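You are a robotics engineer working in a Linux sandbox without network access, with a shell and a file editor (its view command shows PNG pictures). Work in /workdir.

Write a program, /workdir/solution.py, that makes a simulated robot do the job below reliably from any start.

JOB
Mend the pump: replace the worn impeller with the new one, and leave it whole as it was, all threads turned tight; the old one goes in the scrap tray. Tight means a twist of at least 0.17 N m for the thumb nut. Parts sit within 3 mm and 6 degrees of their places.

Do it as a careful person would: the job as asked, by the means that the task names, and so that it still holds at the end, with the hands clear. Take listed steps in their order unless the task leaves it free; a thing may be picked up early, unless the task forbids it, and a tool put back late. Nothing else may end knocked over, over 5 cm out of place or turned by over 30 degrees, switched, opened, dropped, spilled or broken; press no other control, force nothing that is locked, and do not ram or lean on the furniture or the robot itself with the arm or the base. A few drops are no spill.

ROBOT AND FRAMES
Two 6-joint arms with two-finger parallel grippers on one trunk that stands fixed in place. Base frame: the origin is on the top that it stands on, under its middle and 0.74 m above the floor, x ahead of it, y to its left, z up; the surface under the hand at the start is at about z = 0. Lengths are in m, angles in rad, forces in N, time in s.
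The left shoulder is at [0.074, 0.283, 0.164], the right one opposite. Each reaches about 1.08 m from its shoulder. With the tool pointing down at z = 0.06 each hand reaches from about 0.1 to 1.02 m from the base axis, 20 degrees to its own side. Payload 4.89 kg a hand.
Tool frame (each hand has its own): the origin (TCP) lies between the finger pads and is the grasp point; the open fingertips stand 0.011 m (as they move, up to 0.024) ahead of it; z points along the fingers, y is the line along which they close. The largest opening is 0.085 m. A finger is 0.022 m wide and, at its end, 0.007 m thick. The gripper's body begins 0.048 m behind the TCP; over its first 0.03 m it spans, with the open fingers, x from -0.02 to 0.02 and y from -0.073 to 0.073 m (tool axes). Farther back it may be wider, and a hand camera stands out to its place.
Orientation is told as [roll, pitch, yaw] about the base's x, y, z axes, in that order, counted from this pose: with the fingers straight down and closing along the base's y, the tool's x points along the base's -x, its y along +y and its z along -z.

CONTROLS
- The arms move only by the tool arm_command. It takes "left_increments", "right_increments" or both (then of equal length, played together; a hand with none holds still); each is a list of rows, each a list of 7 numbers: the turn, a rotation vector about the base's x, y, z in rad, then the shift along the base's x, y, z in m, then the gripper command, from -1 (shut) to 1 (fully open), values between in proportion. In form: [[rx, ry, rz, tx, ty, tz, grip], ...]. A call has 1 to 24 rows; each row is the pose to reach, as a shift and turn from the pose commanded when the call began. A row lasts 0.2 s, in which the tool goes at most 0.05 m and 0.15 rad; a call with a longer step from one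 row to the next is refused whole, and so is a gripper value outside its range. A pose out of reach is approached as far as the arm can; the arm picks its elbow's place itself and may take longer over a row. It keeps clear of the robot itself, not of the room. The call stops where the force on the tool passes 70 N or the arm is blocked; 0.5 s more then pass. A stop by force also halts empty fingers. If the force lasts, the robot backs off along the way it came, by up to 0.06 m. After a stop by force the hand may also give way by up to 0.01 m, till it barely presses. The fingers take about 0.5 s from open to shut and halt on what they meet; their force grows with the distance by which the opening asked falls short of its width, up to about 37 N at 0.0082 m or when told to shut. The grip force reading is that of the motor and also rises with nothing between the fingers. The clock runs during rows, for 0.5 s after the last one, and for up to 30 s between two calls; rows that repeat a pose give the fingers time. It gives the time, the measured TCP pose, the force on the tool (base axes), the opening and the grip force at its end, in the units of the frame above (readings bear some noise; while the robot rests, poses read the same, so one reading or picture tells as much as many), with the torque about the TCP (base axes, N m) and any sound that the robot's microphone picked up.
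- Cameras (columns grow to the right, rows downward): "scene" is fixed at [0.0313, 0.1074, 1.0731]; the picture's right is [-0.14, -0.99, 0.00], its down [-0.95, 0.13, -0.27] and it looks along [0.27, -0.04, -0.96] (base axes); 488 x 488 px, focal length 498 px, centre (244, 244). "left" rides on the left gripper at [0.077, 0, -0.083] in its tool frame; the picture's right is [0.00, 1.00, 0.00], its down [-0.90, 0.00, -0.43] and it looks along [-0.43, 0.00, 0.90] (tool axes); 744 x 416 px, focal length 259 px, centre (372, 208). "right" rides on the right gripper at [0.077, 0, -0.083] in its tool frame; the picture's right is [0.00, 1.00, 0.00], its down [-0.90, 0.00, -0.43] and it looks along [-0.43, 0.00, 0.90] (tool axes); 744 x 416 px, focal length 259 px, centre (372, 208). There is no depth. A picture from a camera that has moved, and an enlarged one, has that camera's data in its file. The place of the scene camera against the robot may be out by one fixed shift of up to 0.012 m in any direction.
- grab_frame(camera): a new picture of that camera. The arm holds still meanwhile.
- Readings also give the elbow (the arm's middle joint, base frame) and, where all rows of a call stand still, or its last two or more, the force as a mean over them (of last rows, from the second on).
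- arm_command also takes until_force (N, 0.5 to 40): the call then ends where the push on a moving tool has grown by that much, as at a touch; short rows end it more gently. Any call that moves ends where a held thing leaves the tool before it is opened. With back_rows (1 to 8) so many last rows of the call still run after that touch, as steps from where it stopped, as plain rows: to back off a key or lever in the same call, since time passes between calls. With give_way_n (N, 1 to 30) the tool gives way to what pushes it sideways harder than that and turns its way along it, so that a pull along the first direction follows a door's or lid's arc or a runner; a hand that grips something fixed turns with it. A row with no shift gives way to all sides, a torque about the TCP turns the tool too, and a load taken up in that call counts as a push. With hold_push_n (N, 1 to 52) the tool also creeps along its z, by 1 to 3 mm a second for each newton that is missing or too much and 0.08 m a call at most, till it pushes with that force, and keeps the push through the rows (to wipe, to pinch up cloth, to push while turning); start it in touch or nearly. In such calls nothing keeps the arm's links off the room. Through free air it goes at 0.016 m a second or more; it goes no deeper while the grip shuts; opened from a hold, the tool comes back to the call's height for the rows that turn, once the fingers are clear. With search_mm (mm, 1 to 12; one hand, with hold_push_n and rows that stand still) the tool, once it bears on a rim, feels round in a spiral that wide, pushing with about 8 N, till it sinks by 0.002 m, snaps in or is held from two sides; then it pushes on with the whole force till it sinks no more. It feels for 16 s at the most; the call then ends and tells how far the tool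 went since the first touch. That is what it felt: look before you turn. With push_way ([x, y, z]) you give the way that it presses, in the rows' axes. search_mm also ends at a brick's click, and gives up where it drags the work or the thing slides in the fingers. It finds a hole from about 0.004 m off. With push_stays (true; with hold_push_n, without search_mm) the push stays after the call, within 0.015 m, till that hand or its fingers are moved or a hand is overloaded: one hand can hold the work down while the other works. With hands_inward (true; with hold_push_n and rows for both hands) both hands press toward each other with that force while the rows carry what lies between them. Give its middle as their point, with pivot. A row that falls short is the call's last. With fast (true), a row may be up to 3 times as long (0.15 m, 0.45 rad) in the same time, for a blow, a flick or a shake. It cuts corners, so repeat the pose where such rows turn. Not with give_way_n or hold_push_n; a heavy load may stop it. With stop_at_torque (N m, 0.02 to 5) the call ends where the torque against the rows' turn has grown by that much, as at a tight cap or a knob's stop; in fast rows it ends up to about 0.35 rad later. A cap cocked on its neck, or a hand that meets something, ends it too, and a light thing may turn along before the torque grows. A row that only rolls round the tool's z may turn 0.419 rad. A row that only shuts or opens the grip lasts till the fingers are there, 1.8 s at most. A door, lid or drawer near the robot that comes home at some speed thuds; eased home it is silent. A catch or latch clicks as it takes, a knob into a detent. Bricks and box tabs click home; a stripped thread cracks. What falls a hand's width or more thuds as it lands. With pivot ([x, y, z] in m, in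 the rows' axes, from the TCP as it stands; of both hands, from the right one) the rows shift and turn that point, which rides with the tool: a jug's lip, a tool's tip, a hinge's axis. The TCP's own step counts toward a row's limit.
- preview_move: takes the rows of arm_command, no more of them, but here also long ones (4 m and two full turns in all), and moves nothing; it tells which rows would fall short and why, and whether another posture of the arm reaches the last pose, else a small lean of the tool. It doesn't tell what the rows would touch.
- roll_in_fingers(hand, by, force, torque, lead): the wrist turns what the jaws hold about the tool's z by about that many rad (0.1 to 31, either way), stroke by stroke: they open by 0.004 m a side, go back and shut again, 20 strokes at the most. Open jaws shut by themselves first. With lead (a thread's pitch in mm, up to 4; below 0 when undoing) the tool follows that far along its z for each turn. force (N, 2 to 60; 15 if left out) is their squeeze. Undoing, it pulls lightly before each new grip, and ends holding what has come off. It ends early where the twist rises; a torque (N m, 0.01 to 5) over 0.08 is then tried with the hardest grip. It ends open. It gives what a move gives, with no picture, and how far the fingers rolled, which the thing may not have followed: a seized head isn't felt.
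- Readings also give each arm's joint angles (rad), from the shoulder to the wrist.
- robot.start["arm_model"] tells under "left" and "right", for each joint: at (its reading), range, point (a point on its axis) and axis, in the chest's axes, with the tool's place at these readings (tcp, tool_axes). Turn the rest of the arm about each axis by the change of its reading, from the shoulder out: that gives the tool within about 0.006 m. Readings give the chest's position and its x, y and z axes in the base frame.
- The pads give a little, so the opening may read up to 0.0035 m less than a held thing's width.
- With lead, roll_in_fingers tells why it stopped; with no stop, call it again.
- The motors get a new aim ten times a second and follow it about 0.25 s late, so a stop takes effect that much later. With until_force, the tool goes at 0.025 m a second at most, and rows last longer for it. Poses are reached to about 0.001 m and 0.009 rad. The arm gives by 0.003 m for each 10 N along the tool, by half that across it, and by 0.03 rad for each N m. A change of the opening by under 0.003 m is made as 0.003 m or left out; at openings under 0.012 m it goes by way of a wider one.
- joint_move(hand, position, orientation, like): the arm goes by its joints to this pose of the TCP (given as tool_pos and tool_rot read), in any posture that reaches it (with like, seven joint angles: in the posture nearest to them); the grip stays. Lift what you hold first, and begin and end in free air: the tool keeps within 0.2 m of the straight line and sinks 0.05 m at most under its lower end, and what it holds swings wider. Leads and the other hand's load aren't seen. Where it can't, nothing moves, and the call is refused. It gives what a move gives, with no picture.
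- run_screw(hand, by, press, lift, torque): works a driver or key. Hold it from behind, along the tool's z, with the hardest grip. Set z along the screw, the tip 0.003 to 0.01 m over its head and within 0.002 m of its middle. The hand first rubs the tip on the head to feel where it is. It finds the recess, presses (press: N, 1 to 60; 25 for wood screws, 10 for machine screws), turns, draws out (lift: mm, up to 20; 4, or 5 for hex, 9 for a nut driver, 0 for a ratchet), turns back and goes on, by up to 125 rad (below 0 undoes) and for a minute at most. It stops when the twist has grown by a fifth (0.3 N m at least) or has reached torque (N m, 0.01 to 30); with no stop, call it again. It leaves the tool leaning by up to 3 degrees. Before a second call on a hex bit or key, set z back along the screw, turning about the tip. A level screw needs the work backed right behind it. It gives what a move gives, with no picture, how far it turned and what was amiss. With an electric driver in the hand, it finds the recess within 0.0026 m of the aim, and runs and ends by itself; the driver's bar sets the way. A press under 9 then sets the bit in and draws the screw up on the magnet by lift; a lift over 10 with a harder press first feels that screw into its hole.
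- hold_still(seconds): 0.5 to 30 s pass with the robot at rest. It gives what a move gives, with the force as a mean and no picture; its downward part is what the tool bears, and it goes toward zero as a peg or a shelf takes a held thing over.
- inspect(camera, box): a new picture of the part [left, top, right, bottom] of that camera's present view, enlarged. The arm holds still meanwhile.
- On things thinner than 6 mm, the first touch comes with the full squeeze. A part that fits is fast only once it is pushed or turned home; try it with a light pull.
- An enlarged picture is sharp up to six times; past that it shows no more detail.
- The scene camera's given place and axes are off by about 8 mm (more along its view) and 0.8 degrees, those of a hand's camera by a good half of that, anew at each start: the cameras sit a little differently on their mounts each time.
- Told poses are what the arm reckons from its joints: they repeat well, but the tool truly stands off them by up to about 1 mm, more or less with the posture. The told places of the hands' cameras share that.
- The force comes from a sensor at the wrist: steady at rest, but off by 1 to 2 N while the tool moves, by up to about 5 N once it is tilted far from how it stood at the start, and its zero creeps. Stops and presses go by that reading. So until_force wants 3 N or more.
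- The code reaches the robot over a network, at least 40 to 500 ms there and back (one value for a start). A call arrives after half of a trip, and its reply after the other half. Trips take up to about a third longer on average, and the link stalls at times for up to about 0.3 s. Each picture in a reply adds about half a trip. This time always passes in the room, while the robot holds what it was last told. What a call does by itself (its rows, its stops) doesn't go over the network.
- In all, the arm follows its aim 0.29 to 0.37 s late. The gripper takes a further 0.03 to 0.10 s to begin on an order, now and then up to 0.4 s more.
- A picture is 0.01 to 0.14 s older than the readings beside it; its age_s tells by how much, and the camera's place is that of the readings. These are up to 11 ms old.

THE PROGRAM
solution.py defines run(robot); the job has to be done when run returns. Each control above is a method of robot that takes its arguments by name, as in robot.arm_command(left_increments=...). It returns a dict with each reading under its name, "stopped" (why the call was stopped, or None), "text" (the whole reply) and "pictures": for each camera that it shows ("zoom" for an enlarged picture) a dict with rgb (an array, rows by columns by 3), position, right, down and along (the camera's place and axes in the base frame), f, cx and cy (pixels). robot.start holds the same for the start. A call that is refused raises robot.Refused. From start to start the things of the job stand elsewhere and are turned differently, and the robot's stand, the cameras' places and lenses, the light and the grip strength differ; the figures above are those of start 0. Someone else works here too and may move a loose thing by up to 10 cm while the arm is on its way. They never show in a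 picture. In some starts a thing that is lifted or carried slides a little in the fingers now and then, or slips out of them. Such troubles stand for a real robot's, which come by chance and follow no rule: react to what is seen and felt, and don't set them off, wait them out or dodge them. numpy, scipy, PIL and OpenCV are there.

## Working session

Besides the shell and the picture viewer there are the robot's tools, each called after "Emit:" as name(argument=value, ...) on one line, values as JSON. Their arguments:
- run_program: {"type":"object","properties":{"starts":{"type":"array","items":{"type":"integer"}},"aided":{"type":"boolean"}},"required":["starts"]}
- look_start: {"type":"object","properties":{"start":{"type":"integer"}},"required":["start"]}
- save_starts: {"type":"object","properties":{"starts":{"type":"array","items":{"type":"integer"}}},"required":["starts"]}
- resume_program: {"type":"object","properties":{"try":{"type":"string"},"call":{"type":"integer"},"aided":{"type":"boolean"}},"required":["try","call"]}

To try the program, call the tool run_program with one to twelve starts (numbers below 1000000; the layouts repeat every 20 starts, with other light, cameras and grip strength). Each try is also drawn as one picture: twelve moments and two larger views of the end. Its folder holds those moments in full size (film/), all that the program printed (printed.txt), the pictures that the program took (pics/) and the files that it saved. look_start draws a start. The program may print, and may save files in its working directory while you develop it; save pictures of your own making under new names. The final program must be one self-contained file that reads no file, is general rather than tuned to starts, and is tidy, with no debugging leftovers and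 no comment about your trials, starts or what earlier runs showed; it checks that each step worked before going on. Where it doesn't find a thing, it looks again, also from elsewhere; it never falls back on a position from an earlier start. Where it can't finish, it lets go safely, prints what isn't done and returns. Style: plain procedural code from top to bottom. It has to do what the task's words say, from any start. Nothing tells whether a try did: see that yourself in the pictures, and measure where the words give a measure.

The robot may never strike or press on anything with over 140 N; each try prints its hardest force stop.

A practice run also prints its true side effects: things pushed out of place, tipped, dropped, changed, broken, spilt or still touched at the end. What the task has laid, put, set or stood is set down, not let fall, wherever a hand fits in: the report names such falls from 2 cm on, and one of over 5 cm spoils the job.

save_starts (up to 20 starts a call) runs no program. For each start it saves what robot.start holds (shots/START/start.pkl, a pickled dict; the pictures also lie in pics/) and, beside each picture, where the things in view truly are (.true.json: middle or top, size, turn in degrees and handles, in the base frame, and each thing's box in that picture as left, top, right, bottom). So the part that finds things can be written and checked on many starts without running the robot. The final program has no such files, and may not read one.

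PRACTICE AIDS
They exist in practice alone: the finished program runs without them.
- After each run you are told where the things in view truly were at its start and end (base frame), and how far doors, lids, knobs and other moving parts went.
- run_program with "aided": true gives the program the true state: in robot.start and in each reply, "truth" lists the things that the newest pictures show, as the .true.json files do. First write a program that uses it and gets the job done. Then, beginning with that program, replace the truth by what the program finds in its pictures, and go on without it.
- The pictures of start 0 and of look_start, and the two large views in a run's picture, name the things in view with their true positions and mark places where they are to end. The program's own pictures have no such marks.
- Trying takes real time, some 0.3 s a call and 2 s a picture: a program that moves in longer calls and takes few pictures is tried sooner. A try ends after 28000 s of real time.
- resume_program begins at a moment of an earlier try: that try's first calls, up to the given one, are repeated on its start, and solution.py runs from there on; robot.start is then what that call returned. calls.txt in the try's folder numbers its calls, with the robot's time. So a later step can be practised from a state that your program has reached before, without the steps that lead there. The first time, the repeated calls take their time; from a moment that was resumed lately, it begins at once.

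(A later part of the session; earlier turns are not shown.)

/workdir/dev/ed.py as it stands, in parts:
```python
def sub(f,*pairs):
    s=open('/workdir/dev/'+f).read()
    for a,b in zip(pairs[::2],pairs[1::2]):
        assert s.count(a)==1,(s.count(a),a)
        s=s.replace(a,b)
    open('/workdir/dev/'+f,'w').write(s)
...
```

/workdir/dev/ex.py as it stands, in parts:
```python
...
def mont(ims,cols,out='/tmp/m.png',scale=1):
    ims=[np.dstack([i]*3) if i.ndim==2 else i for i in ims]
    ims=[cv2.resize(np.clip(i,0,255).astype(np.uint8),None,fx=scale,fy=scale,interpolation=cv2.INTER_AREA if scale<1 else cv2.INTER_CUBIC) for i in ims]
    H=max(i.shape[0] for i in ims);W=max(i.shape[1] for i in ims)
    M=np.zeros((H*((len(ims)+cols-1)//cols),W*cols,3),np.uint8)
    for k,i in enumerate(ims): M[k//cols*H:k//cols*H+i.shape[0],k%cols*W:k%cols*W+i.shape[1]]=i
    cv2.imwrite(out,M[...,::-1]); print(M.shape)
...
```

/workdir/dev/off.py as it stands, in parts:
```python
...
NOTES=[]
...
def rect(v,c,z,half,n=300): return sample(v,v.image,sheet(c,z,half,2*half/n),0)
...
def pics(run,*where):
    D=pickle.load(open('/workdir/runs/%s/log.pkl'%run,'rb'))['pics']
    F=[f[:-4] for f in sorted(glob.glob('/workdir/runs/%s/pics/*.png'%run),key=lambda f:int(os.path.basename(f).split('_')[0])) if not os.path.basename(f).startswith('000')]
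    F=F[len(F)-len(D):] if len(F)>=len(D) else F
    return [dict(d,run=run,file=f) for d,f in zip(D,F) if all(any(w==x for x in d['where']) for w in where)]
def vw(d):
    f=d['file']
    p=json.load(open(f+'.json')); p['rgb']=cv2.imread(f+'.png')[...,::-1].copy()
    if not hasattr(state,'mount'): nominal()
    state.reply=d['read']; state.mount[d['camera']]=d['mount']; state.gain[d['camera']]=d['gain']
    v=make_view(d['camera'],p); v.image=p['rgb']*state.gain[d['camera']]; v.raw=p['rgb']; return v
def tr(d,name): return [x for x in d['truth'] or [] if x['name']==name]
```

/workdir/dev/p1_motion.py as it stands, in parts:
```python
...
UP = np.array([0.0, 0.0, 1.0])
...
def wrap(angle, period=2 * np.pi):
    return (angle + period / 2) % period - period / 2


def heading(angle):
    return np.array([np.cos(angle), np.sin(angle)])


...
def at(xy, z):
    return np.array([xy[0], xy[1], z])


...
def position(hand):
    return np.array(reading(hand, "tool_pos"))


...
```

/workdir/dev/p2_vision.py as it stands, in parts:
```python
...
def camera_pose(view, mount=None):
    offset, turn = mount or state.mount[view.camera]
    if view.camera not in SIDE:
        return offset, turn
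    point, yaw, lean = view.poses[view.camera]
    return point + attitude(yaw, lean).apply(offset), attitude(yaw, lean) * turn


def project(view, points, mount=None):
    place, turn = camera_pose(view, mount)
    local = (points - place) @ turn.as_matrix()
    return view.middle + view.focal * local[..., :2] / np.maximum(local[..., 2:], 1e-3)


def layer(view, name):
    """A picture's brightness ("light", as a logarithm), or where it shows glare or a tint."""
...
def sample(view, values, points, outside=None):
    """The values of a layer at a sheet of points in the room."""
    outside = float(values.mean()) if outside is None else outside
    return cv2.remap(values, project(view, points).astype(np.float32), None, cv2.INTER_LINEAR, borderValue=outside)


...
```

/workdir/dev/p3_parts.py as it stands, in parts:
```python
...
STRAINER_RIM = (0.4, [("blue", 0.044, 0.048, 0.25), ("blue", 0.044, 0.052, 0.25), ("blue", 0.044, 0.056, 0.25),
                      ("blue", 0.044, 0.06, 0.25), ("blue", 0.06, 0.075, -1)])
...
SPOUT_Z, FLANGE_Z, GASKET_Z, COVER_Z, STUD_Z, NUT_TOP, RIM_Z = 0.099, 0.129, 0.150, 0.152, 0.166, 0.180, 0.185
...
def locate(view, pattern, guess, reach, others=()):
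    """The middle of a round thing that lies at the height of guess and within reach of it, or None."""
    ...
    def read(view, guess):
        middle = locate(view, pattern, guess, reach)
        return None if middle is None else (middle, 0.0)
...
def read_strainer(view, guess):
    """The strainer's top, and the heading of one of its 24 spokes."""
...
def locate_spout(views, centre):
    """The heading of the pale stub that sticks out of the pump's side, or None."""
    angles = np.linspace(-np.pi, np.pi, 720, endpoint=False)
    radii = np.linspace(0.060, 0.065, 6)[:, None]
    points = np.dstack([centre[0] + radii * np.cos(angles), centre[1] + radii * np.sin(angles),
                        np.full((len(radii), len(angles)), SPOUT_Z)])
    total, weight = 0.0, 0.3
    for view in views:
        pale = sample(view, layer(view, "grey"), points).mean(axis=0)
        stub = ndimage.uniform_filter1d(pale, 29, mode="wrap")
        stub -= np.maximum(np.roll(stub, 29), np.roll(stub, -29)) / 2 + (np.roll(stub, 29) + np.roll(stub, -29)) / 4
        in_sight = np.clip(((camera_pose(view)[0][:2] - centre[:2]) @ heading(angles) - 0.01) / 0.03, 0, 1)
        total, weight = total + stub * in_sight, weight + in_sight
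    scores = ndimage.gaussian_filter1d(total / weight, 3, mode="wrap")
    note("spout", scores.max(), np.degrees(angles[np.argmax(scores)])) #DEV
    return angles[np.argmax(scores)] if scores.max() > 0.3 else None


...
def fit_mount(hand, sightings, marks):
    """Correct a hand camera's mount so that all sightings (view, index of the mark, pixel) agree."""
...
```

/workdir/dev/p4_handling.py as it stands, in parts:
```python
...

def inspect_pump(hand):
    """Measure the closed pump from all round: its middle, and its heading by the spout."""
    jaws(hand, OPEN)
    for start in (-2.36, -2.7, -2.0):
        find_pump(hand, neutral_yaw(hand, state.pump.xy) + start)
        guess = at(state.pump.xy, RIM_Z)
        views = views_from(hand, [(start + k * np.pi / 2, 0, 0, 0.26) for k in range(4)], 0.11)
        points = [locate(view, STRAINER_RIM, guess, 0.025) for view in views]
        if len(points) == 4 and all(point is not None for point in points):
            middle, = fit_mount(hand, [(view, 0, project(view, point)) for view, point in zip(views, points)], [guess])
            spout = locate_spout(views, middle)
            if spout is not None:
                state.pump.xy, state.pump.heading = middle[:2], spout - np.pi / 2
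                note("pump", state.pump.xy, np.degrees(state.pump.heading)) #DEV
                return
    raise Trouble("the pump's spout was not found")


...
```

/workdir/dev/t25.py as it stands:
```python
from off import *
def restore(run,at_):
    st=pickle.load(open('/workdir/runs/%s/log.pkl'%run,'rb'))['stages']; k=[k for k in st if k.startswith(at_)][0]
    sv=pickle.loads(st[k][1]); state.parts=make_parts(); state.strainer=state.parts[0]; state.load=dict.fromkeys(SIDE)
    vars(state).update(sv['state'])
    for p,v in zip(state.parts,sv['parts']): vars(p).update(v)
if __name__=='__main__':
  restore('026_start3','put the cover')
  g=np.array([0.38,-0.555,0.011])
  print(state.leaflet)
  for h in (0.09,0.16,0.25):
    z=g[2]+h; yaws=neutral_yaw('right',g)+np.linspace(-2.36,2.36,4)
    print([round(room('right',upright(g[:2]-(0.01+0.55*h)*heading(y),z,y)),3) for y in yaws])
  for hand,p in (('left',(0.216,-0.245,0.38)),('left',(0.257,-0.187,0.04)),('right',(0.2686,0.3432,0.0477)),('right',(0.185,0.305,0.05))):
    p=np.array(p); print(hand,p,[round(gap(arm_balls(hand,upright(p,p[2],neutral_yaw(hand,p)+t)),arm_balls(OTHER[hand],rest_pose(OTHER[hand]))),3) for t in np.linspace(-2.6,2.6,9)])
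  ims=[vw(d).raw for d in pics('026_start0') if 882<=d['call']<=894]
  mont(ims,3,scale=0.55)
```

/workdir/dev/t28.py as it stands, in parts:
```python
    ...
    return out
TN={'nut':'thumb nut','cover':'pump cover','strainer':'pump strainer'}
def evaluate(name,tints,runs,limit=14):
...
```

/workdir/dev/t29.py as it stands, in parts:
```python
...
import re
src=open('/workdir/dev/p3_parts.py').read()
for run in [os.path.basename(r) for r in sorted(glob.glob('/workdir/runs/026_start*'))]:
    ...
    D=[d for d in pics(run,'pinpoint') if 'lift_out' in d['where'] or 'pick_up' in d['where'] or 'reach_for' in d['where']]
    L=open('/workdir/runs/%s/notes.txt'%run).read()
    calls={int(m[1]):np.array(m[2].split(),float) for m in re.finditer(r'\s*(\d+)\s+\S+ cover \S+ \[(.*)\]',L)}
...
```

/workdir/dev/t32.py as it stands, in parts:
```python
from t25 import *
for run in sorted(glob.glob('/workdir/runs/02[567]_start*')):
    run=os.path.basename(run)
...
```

```bash
cd /workdir/dev; cat > t33.py <<'E'
from t25 import *
ims=[]
for run,a,b in (('031_start76',81,96),('031_start62',85,100)):
    for d in pics(run,'views_from'):
        if a<d['call']<=b:
            v=vw(d); ims.append(v.image[:,164:580]); ims.append(layer(v,'grey')[:,164:580]*255)
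mont(ims,4,scale=0.85)
E
python3 t33.py
```

```text
(1416, 1416, 3)
```

View /tmp/m.png

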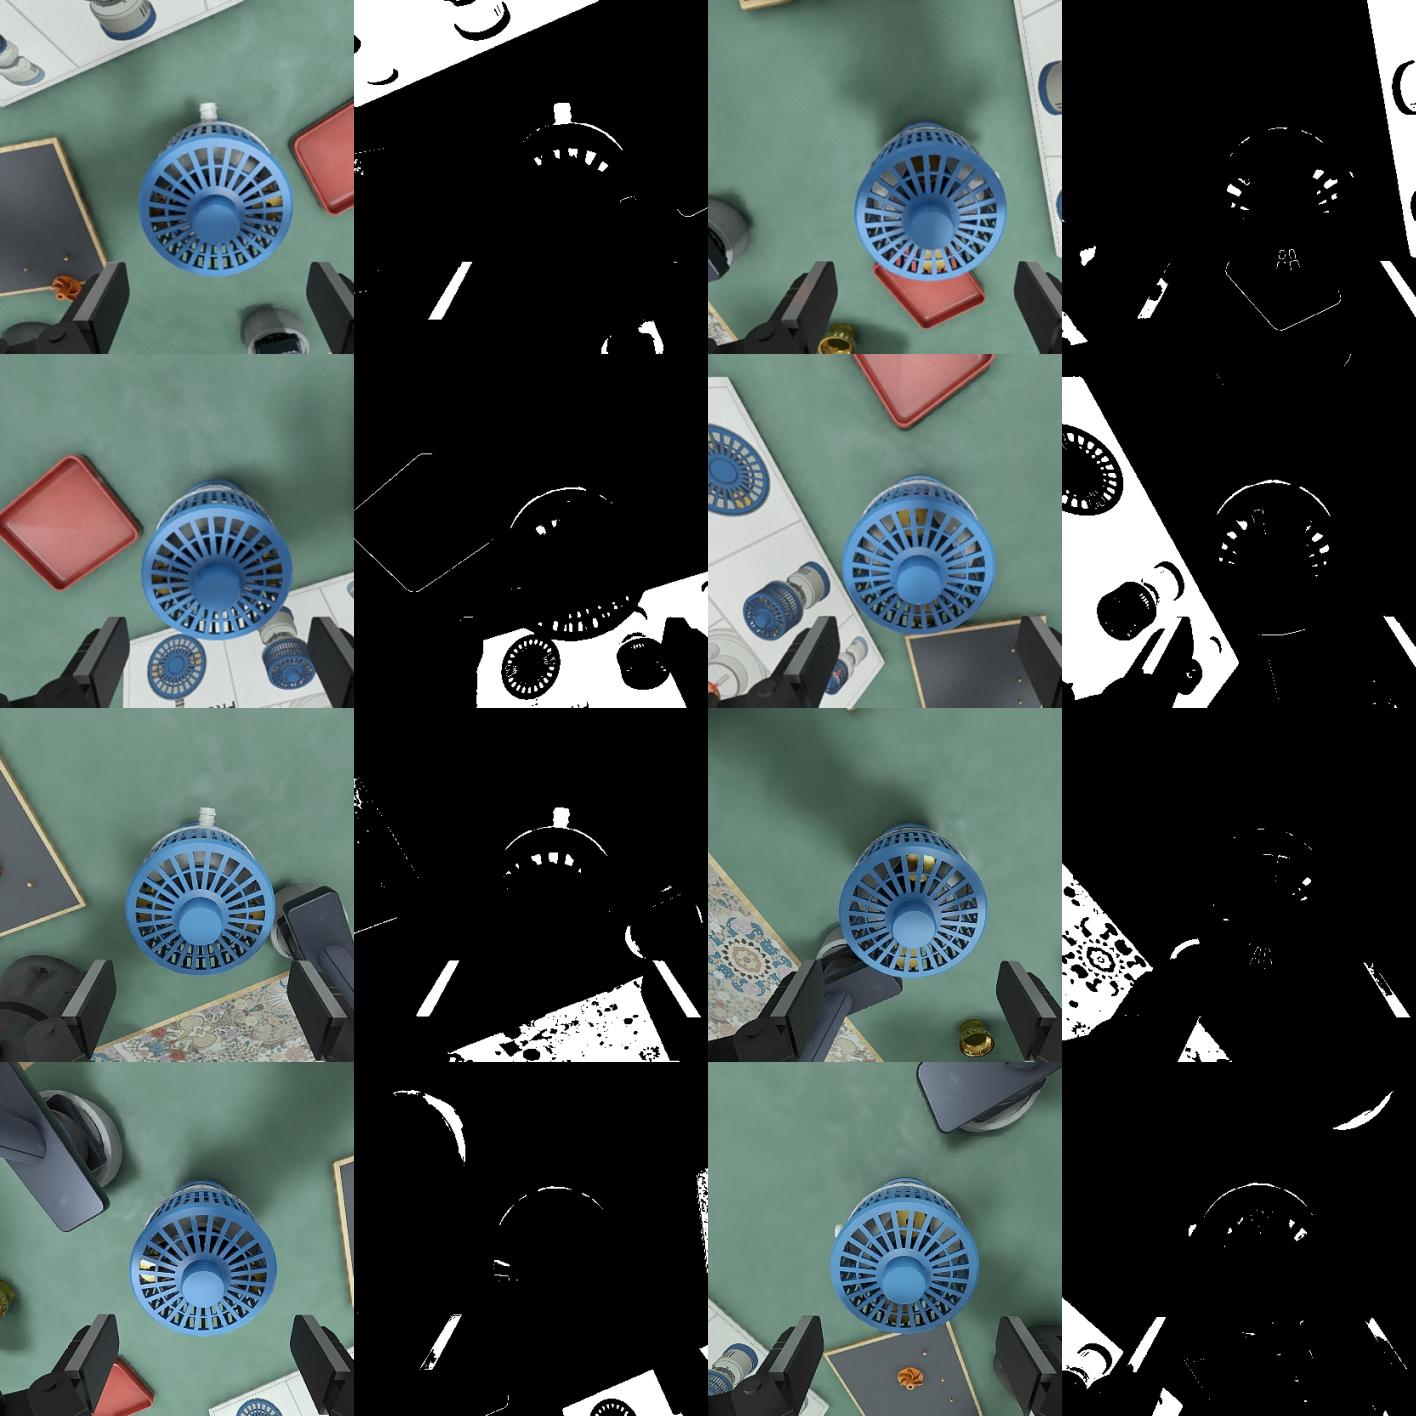

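```bash
cd /workdir/dev; cat > t34.py <<'E'
from t25 import *
ims=[]
for run,a,b,c,hd in (('031_start76',81,96,(0.3215,0.0188),-10.5),('031_start62',85,100,(0.1419,0.0891),-34)):
    V=[vw(d) for d in pics(run,'views_from') if a<d['call']<=b]
    for v in V:
        angles=np.radians(hd+np.arange(-30,31,3.)); radii=np.linspace(0.060,0.065,6)[:,None]
        P=np.dstack([c[0]+radii*np.cos(angles),c[1]+radii*np.sin(angles),np.full((6,len(angles)),SPOUT_Z)])
        print(np.round(sample(v,layer(v,'grey'),P).mean(0),1), ((camera_pose(v)[0][:2]-c)@heading(np.radians(hd))).round(3))
        ims.append(rect(v,c,SPOUT_Z,0.08,320))
    locate_spout(V,np.array(c)); print(NOTES[-1])
mont(ims,4)
E
python3 t34.py; cd ../runs; grep -h " spout " 0{25,26,27,31}_start*/notes.txt | awk '{printf "%.2f ",$4}'
```

```text
[0.  0.  0.  0.  0.  0.  0.  0.  0.  0.2 0.2 0.3 0.1 0.  0.  0.  0.  0.  0.  0.  0. ] 0.072
[0.  0.  0.  0.  0.  0.  0.  0.  0.  0.  0.2 0.  0.  0.  0.  0.  0.  0.  0.  0.  0. ] 0.0
[0. 0. 0. 0. 0. 0. 0. 0. 0. 0. 0. 0. 0. 0. 0. 0. 0. 0. 0. 0. 0.] -0.081
[0.  0.  0.  0.  0.  0.  0.  0.  0.  0.  0.  0.  0.  0.  0.  0.  0.  0.  0.2 0.  0. ] -0.01
('spout', np.float64(0.12527383384187604), np.float64(-9.99999999999999))
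[0.  0.  0.  0.  0.  0.  0.  0.  0.2 0.2 0.2 0.2 0.  0.  0.  0.  0.  0.  0.  0.  0. ] 0.072
[0. 0. 0. 0. 0. 0. 0. 0. 0. 0. 0. 0. 0. 0. 0. 0. 0. 0. 0. 0. 0.] -0.012
[0. 0. 0. 0. 0. 0. 0. 0. 0. 0. 0. 0. 0. 0. 0. 0. 0. 0. 0. 0. 0.] -0.077
[0.  0.  0.  0.  0.  0.  0.  0.  0.  0.  0.9 0.6 0.3 0.  0.  0.  0.  0.  0.  0.  0. ] 0.007
('spout', np.float64(0.1051431928474346), np.float64(-35.50000000000001))
(642, 1284, 3)
0.64 0.55 0.65 0.55 0.67 0.62 0.37 0.62 0.63 0.61 0.59 0.58 0.42 0.61 0.63 0.60 0.64 0.62 0.67 0.70 0.61 0.55 0.50 0.67 0.64 0.65 0.65 0.61 0.67 0.64 0.60 0.60 0.61 0.46 0.63 0.62 0.60 0.64 0.62 0.64 0.63 0.59 0.64 0.55 0.62 0.61 0.65 0.63 0.20 0.32 0.60 0.64 0.67 0.67 0.60 0.67 0.55 0.64 0.34 0.66 0.64 0.62 0.68 0.37 0.59 0.64 0.65 0.20 0.11 0.21 0.00 0.00 0.00 0.66 0.25 0.15 0.37 0.29 0.31 0.50 0.63 0.59 0.61 0.62 0.67 0.62 0.64 0.50 0.61 0.39 0.28 0.37 0.51 0.19 0.02 0.27 0.00 0.00 0.00 0.58 0.23 0.19 0.31 
```

View /tmp/m.png

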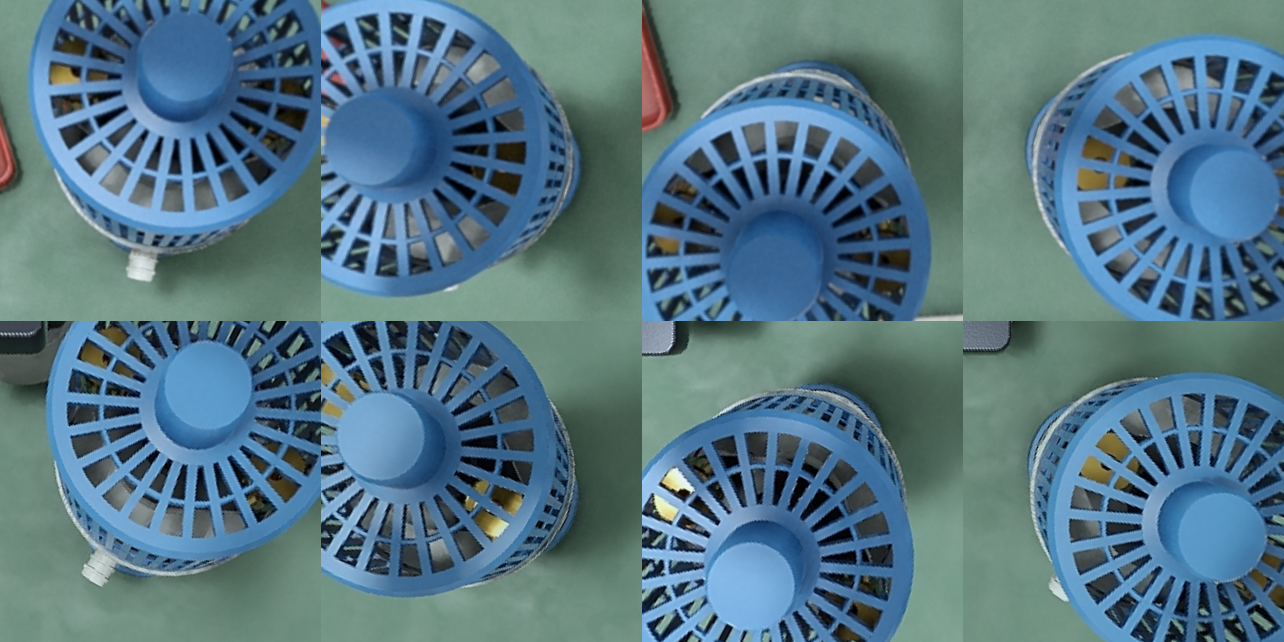

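```bash
cd /workdir/dev; cat > t35.py <<'E'
from t25 import *
import re
src=open('/workdir/dev/p3_parts.py').read()
R=[(0.060,0.065),(0.056,0.062),(0.054,0.060),(0.052,0.058)]
res=[]
for run in sorted(glob.glob('/workdir/runs/02[567]_start*')+glob.glob('/workdir/runs/031_start*')):
    run=os.path.basename(run); L=open('/workdir/runs/%s/notes.txt'%run).read()
    D=pics(run,'views_from','inspect_pump')
    for m in re.finditer(r'\s*(\d+)\s+\S+ spout ',L):
        c=int(m[1]); ds=[d for d in D if c-16<=d['call']<=c][-4:]
        T=[x for d in ds for x in tr(d,'pump strainer')]
        if len(ds)<4 or not T: continue
        V=[vw(d) for d in ds]; g=at(T[0]['centre'],RIM_Z)
        P=[locate(v,STRAINER_RIM,g,0.025) for v in V]
        if any(p is None for p in P): continue
        mid,=fit_mount(ds[0]['camera'],[(v,0,project(v,p)) for v,p in zip(V,P)],[g]); r=[]
        for a,b in R:
            exec(src.replace('np.linspace(0.060, 0.065, 6)','np.linspace(%r,%r,6)'%(a,b))); locate_spout(V,mid); n=NOTES[-1]
            r+=[n[1],wrap(n[2]-90-T[0]['yaw'],360)]
        res.append(r)
res=np.array(res); print(len(res))
for k,r in enumerate(R): print(r,np.percentile(res[:,2*k],[0,5,25,50]).round(2),np.percentile(np.abs(res[:,2*k+1]),[50,90,100]).round(1))
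E
time python3 t35.py
```

```text
95
(0.06, 0.065) [0.02 0.19 0.5  0.61] [0.5 1.8 3.5]
(0.056, 0.062) [0.39 0.43 0.54 0.57] [0.5 1.5 2. ]
(0.054, 0.06) [0.35 0.43 0.51 0.56] [0.5 1.5 2.5]
(0.052, 0.058) [0.23 0.28 0.44 0.51] [0.5 1.5 2.5]
real	7m17.728s
user	6m7.395s
sys	0m12.219s
```

```bash
cd /workdir/dev; python3 - <<'E'
from ed import *
sub('p3_parts.py','np.linspace(0.060, 0.065, 6)','np.linspace(0.056, 0.062, 6)','if scores.max() > 0.3 else None','if scores.max() > 0.25 else None')
E
cat > t36.py <<'E'
from t25 import *
ims=[]
for run in sorted(glob.glob('/workdir/runs/031_start*')+glob.glob('/workdir/runs/026_start*')):
    run=os.path.basename(run); out=[]
    for d in pics(run,'line_up','snap_on'):
        v=vw(d); h=d['camera']; face=position(h)-0.029*UP; T=tr(d,'pump strainer')
        s=read_strainer(v,face)
        if s is None or not T: out.append(None); continue
        angles = np.linspace(0, 2 * np.pi, 720, endpoint=False)
        points = s[0] + np.linspace(0.036, 0.042, 6)[:, None, None] * np.c_[heading(angles).T, 0 * angles]
        amp=abs(sample(v, layer(v, "blue"), points).mean(axis=0) @ np.exp(24j * angles))/720
        out.append((round(wrap(np.degrees(s[1])-T[0]['yaw'],15),1),round(amp,3),((s[0]-T[0]['centre'])*1000).round(1)))
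        if run=='031_start60': ims+=[v.image,layer(v,'blue')*255]
    print(run,out)
mont(ims,2)
E
python3 t36.py
```

```text
026_start0 []
026_start10 [(np.float64(-0.8), np.float64(0.198), array([ 0.1, -0.1, 18.5])), (np.float64(-0.0), np.float64(0.18), array([ 0.5,  1. , 18.4]))]
026_start12 [(np.float64(-0.4), np.float64(0.193), array([ 1.2,  0.3, 19.2])), (np.float64(0.2), np.float64(0.204), array([ 0.3,  0.5, 18.7]))]
026_start14 [(np.float64(0.3), np.float64(0.192), array([ 0.4,  0.4, 17.2])), (np.float64(0.0), np.float64(0.176), array([-0.2, -0.1, 16.3]))]
026_start17 [(np.float64(0.6), np.float64(0.197), array([-0.4, -0.1, 18.3])), (np.float64(0.2), np.float64(0.183), array([-0.4, -0.2, 17.7]))]
026_start18 [(np.float64(-0.3), np.float64(0.208), array([ 0.5, -0.4, 18.5])), (np.float64(0.6), np.float64(0.188), array([ 1.1,  0.6, 18.6]))]
026_start19 [(np.float64(0.2), np.float64(0.149), array([ 0.6,  0.5, 17. ])), (np.float64(0.4), np.float64(0.177), array([-0.2,  0. , 17. ]))]
026_start2 [(np.float64(-0.3), np.float64(0.192), array([ 0. , -0.7, 17.9])), (np.float64(0.5), np.float64(0.188), array([-0.1, -0.3, 17.9]))]
026_start3 []
026_start4 [(np.float64(-0.7), np.float64(0.218), array([ 0.7, -0.2, 18.7])), (np.float64(0.0), np.float64(0.203), array([-0.4, -0.7, 18.5]))]
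026_start5 [(np.float64(0.1), np.float64(0.178), array([-0.5,  0.9, 18.2])), (np.float64(-0.2), np.float64(0.186), array([-0.7,  0.8, 17.3]))]
026_start9 [(np.float64(0.3), np.float64(0.186), array([-0.2, -0.9, 17.8])), (np.float64(0.5), np.float64(0.196), array([-0.6,  0.1, 18.3]))]
031_start60 [(np.float64(0.7), np.float64(0.162), array([-0.8, -1.2, 16.9])), (np.float64(0.2), np.float64(0.135), array([-0.5, -0.8, 17. ]))]
031_start61 [(np.float64(0.0), np.float64(0.173), array([ 0.4, -0.2, 17.3])), (np.float64(-0.2), np.float64(0.188), array([ 0. , -0.5, 17.6]))]
031_start62 [(np.float64(0.2), np.float64(0.199), array([-0.3, -0.3, 18. ])), (np.float64(-0.1), np.float64(0.197), array([-0.3,  0.5, 18.6]))]
031_start63 [(np.float64(-0.4), np.float64(0.209), array([ 0.3, -1.5, 18.2])), (np.float64(-0.7), np.float64(0.189), array([ 0.5, -0.3, 17.6]))]
031_start66 [(np.float64(-0.5), np.float64(0.18), array([ 0.8, -0.3, 17.9])), (np.float64(-0.4), np.float64(0.196), array([-0. ,  0.7, 18.6]))]
031_start67 [(np.float64(0.8), np.float64(0.186), array([-0.5,  0.2, 17.2])), (np.float64(0.1), np.float64(0.183), array([ 0.1,  0.5, 17.6]))]
031_start68 [(np.float64(-0.3), np.float64(0.2), array([ 0.6, -0.1, 19. ])), (np.float64(0.4), np.float64(0.183), array([ 0.1,  0. , 18. ]))]
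031_start69 [(np.float64(-0.4), np.float64(0.193), array([-0.2, -0.1, 17.2])), (np.float64(-0.1), np.float64(0.191), array([ 0.6, -0.3, 17.4]))]
031_start71 [(np.float64(0.4), np.float64(0.206), array([-0.1, -0.3, 18. ])), (np.float64(-0.1), np.float64(0.189), array([ 0.3,  0.8, 17.7]))]
031_start73 [(np.float64(0.2), np.float64(0.195), array([ 0.6, -0.8, 18.2])), (np.float64(0.1), np.float64(0.199), array([ 0. , -0.1, 18.2]))]
031_start75 [(np.float64(-0.1), np.float64(0.154), array([ 1.2,  0.7, 18.7])), (np.float64(-0.8), np.float64(0.156), array([ 0.3,  0.3, 17.8]))]
031_start76 [(np.float64(0.6), np.float64(0.191), array([ 1.1,  0.6, 18.2])), (np.float64(0.3), np.float64(0.202), array([ 0.5,  0.2, 18.7]))]
(832, 1488, 3)
```

View /tmp/m.png

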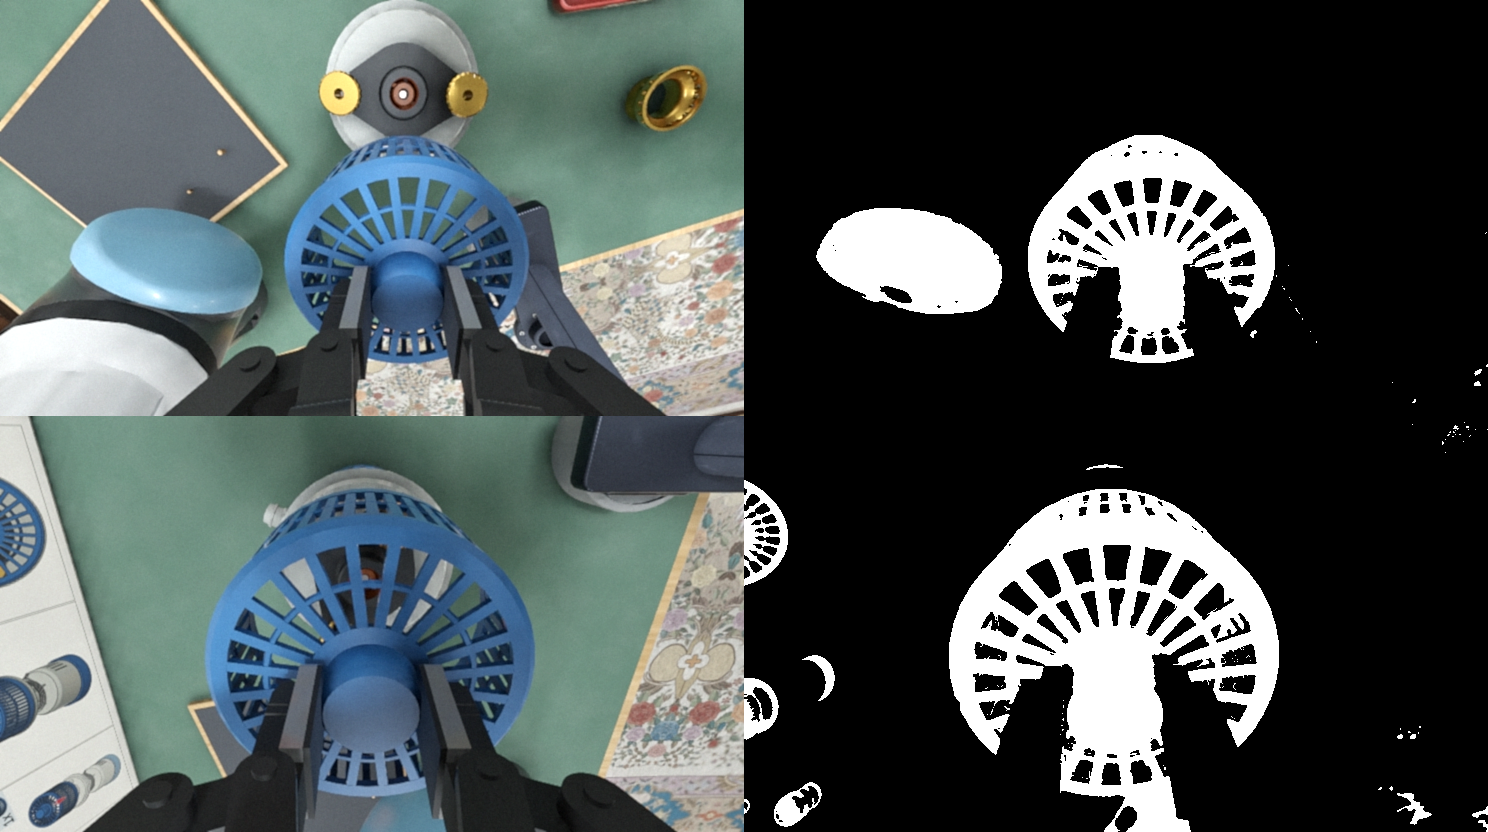

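```bash
cd /workdir/runs; grep -h "HELD strainer" 0{25,26,27,31}_start*/notes.txt | awk '{y=$(NF-1); m=y-30*int((y+375)/30)+360; printf "%s(%.1f,%s) ",y,m,$NF}'; echo; for d in 031_start*; do grep -E "TRUE pump strainer" $d/notes.txt | awk '{printf "%s ",$(NF-1)}'; grep "plan" $d/notes.txt | tail -1 | cut -c1-100; done
```

```text
44.6(14.6,0.0288) -119.8(0.2,0.0299) -0.3(-0.3,0.03) 93.9(3.9,0.03) -30.2(-0.2,0.0301) 89.1(-0.9,0.0299) -29.7(0.3,0.0299) -119.9(0.1,0.03) -25.9(4.1,0.03) -0.1(-0.1,0.0301) 30.5(0.5,0.0299) -126.1(-6.1,0.0295) -177.4(2.6,0.03) -30.2(-0.2,0.0301) -90.6(-0.6,0.0299) -150.2(-0.2,0.0299) 0.5(0.5,0.0301) -30.5(-0.5,0.0301) 164.7(14.7,0.0288) -73.2(-13.2,0.0291) -0.2(-0.2,0.03) 142.4(-7.6,0.0296) -29.5(0.5,0.0299) -59.3(0.7,0.03) 160.4(10.4,0.0295) -59.8(0.2,0.0299) 150.1(0.1,0.0301) -60.4(-0.4,0.03) -150.1(-0.1,0.03) -120(0.0,0.03) -60.1(-0.1,0.03) 1.1(1.1,0.0299) -150.1(-0.1,0.03) 
-113 -115   75   85.5 plan left ([0.2701 0.0385 0.1104] 2.749 [ 0.1913  0.4619 -0.    ]) (left right)
-98 -98   75   94.0 plan left ([ 0.2802 -0.0099  0.1104] 3.002 [ 0.0696  0.4951 -0.    ]) (left right)
-124 -125  212  254.3 plan left ([0.1971 0.0503 0.1104] 2.531 [ 0.2868  0.4096 -0.    ]) (left right)
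170 170 169   95  127.2 plan left ([ 0.5665 -0.1743  0.1104] 1.396 [ 0.4924 -0.0868  0.    ]) (left right)
-132 -133   75  108.3 plan left ([0.3794 0.0147 0.1104] 2.382 [ 0.3442  0.3627 -0.    ]) (left right)
-151 -151   75   88.3 plan left ([ 0.219  -0.041   0.1104] 2.068 [ 0.4394  0.2386 -0.    ]) (left right)
25 -158   51   70.3 plan right ([0.6632 0.0195 0.1104] -1.134 [-0.4532 -0.2113  0.    ]) (right left)
140 -52 -52   75   97.7 plan left ([ 0.6147 -0.113   0.1104] 0.8727 [ 0.383  -0.3214  0.    ]) (left right)
83 -62   52   60.0 plan left ([ 0.1188 -0.0851  0.1097] -0.2037 [ 0.2601 -0.5426  0.    ]) (right left)
-138 -139   75   96.2 plan left ([ 0.2972 -0.0407  0.1104] 2.295 [ 0.3745  0.3313 -0.    ]) (left right)
-45 -44   72   88.8 plan right ([0.219  0.1039 0.1104] -2.321 [-0.3657  0.341   0.    ]) (right left)
-101 -100  208  217.4 plan left ([0.3854 0.005  0.1106] 3.052 [ 0.3831  0.2831 -0.    ]) (left right)
```

```bash
cd /workdir/runs; grep -h "HELD cover" 0{25,26,27,31}_start*/notes.txt | awk '{y=$(NF-1); m=y-180*int((y+450)/180)+360; printf "(%.1f,%s) ",m,$NF}'; echo; echo; grep -h "HELD new" 0{25,26,27,31}_start*/notes.txt | awk '{y=$(NF-1); m=y-90*int((y+405)/90)+360; printf "(%.1f,%s) ",m,$NF}'; echo; grep -h "HELD" 0{26,31}_start*/notes.txt | grep -v strainer | sed -E 's/.*HELD (.*) tilt ([0-9]+).*/\1 \2/' | sort | tr '\n' ';' | sed -E 's/ +/ /g'
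```

```text
(6.3,0.0275) (0.3,0.0282) (-0.4,0.0281) (-4.7,0.0281) (0.0,0.0281) (-4.8,0.0281) (8.1,0.0275) (0.4,0.0282) (-0.3,0.0279) (-0.8,0.0281) (-0.4,0.0279) (1.0,0.0281) (-0.5,0.028) (0.4,0.0281) (-0.4,0.0281) (-11.0,0.0276) (4.2,0.0281) (0.2,0.0282) (-0.5,0.0279) (0.5,0.0279) (-4.7,0.028) (4.2,0.0282) (-1.5,0.028) (-0.7,0.0279) (0.1,0.028) (-0.5,0.0281) (0.1,0.0281) (0.4,0.0279) (0.1,0.0281) (8.7,0.0277) (-0.3,0.0281) (0.6,0.0281) (0.5,0.0281) (6.1,0.0276) (-0.3,0.0279) (-10.7,0.0276) (-0.5,0.0281) (0.2,0.0279) (-0.1,0.028) 

(1.8,0.0141) (4.7,0.0141) (22.7,0.0128) (43.2,0.0139) (-23.4,0.0127) (22.8,0.0127) (-17.8,0.0132) (40.2,0.0141) (9.4,0.0134) (-25.4,0.0133) (19.7,0.0133) (-18.6,0.0133) (-24.3,0.0133) (40.3,0.014) (10.6,0.0137) (12.7,0.0136) (0.2,0.0139) (21.3,0.0132) (20.9,0.0131) (10.3,0.0134) (-5.4,0.0141) (-24.0,0.0132) (-16.3,0.0136) (-9.1,0.0134) (-26.0,0.0133) (-24.3,0.0127) (19.7,0.0131) (-23.8,0.0127) (-2.1,0.014) (23.6,0.0127) (23.9,0.0132) (-37.9,0.014) (43.8,0.0139) (0.2,0.014) (-33.9,0.0135) (-40.7,0.014) (1.0,0.014) (-37.7,0.014) (31.0,0.0136) (26.0,0.0133) (22.6,0.0128) (19.5,0.0132) (32.4,0.0136) (-8.1,0.014) 
cover [ 0.1 0.6 20.9] 0;cover [ 0.2 0.3 21.6] 1;cover [ 0.3 -0.8 20.6] 0;cover [ 0.3 -1.1 20.7] 0;cover [ 0.7 0.1 19.7] 0;cover [ 0.7 0.3 20.1] 1;cover [ 0.7 -0.2 20.9] 0;cover [ 0.9 -0. 21.4] 0;cover [ 1. 0.3 20.1] 1;cover [-0. 0.4 20.6] 1;cover [-0. -0.5 21.2] 0;cover [-0.1 -0.2 20.1] 0;cover [-0.1 -0.2 21.1] 0;cover [-0.2 -0. 20.8] 1;cover [-0.2 -0.4 22. ] 1;cover [-0.4 0.1 20.6] 0;cover [-0.4 -0.3 21.2] 0;cover [-0.5 0.1 20.8] 0;cover [-0.5 0.7 21.1] 0;cover [-0.6 -0.7 20.4] 0;cover [-1. -0.7 21.5] 0;cover [-1.1 0.2 20.7] 0;new impeller [ 0. -0. 26.5] 0;new impeller [ 0.2 -0.2 27.5] 0;new impeller [ 0.4 0.2 26.3] 0;new impeller [ 0.4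 0.3 27.4] 0;new impeller [ 0.5 -0.6 27.1] 0;new impeller [ 0.6 0.4 27.3] 0;new impeller [ 0.9 0.2 27.7] 1;new impeller [ 1. -0. 27.3] 0;new impeller [-0. -0.4 27.7] 0;new impeller [-0.1 0.4 27.2] 0;new impeller [-0.1 -0.1 27.2] 0;new impeller [-0.2 -0.1 27.3] 0;new impeller [-0.2 -1.1 26. ] 0;new impeller [-0.3 0.3 26.3] 0;new impeller [-0.3 0.4 23.6] 0;new impeller [-0.3 0.6 27.3] 1;new impeller [-0.4 0.3 26.8] 0;new impeller [-0.4 -0.2 25.2] 0;new impeller [-0.5 -0. 27.1] 0;new impeller [-0.7 0.1 26.5] 0;new impeller [-1.5 -0. 27.2] 0;new impeller [-1.6 -0.7 25.8] 0;new impeller [-1.7 0.2 25.9] 0;nut [ 0. 0.1 27.4] 1;nut [ 0. -0.5 26.4] 0;nut [ 0.1 0.4 26.9] 0;nut [ 0.1 0.7 33.3] 0;nut [ 0.1 -0.2 26.3] 0;nut [ 0.1 -0.3 27.8] 0;nut [ 0.1 -0.3 29. ] 1;nut [ 0.1 -0.4 27. ] 0;nut [ 0.1 -0.8 26.3] 0;nut [ 0.2 0. 27.6] 0;nut [ 0.2 0.2 26.6] 0;nut [ 0.2 0.4 26.1] 1;nut [ 0.2 -0.2 27. ] 0;nut [ 0.2 -1.2 27.2] 1;nut [ 0.3 0.1 27.6] 0;nut [ 0.3 -0.2 27. ] 0;nut [ 0.4 0.1 26.3] 0;nut [ 0.4 0.3 29.4] 0;nut [ 0.4 0.4 25.6] 0;nut [ 0.4 -0.3 26.6] 0;nut [ 0.4 -0.5 27.5] 0;nut [ 0.5 0.2 27.9] 0;nut [ 0.5 0.3 27.1] 0;nut [ 0.5 0.5 27.9] 0;nut [ 0.6 -0.4 27.2] 0;nut [ 0.8 -0.3 30.1] 0;nut [ 0.8 -0.5 31.1] 1;nut [-0.1 0.6 27.1] 0;nut [-0.1 -1.2 27.6] 1;nut [-0.2 0.3 27.1] 0;nut [-0.2 0.7 28. ] 0;nut [-0.3 0.6 27.5] 1;nut [-0.3 -0.1 26.1] 0;nut [-0.3 -0.4 26.1] 0;nut [-0.3 -0.4 26.9] 0;nut [-0.4 -0.1 27.3] 0;nut [-0.4 -0.1 29. ] 0;nut [-0.4 -0.3 27.6] 0;nut [-0.5 0.2 27.6] 0;nut [-0.5 1.4 28.1] 0;nut [-0.6 0.5 26.5] 1;nut [-0.6 -0.2 27. ] 0;nut [-0.7 0.3 26.9] 1;nut [-0.7 0.4 28.6] 0;nut [-1. 0.3 26.6] 2;nut [-1.2 -0. 26.8] 0;nut [-1.4 0.1 28.8] 0;nut [-1.6 0.1 26.8] 3;
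```

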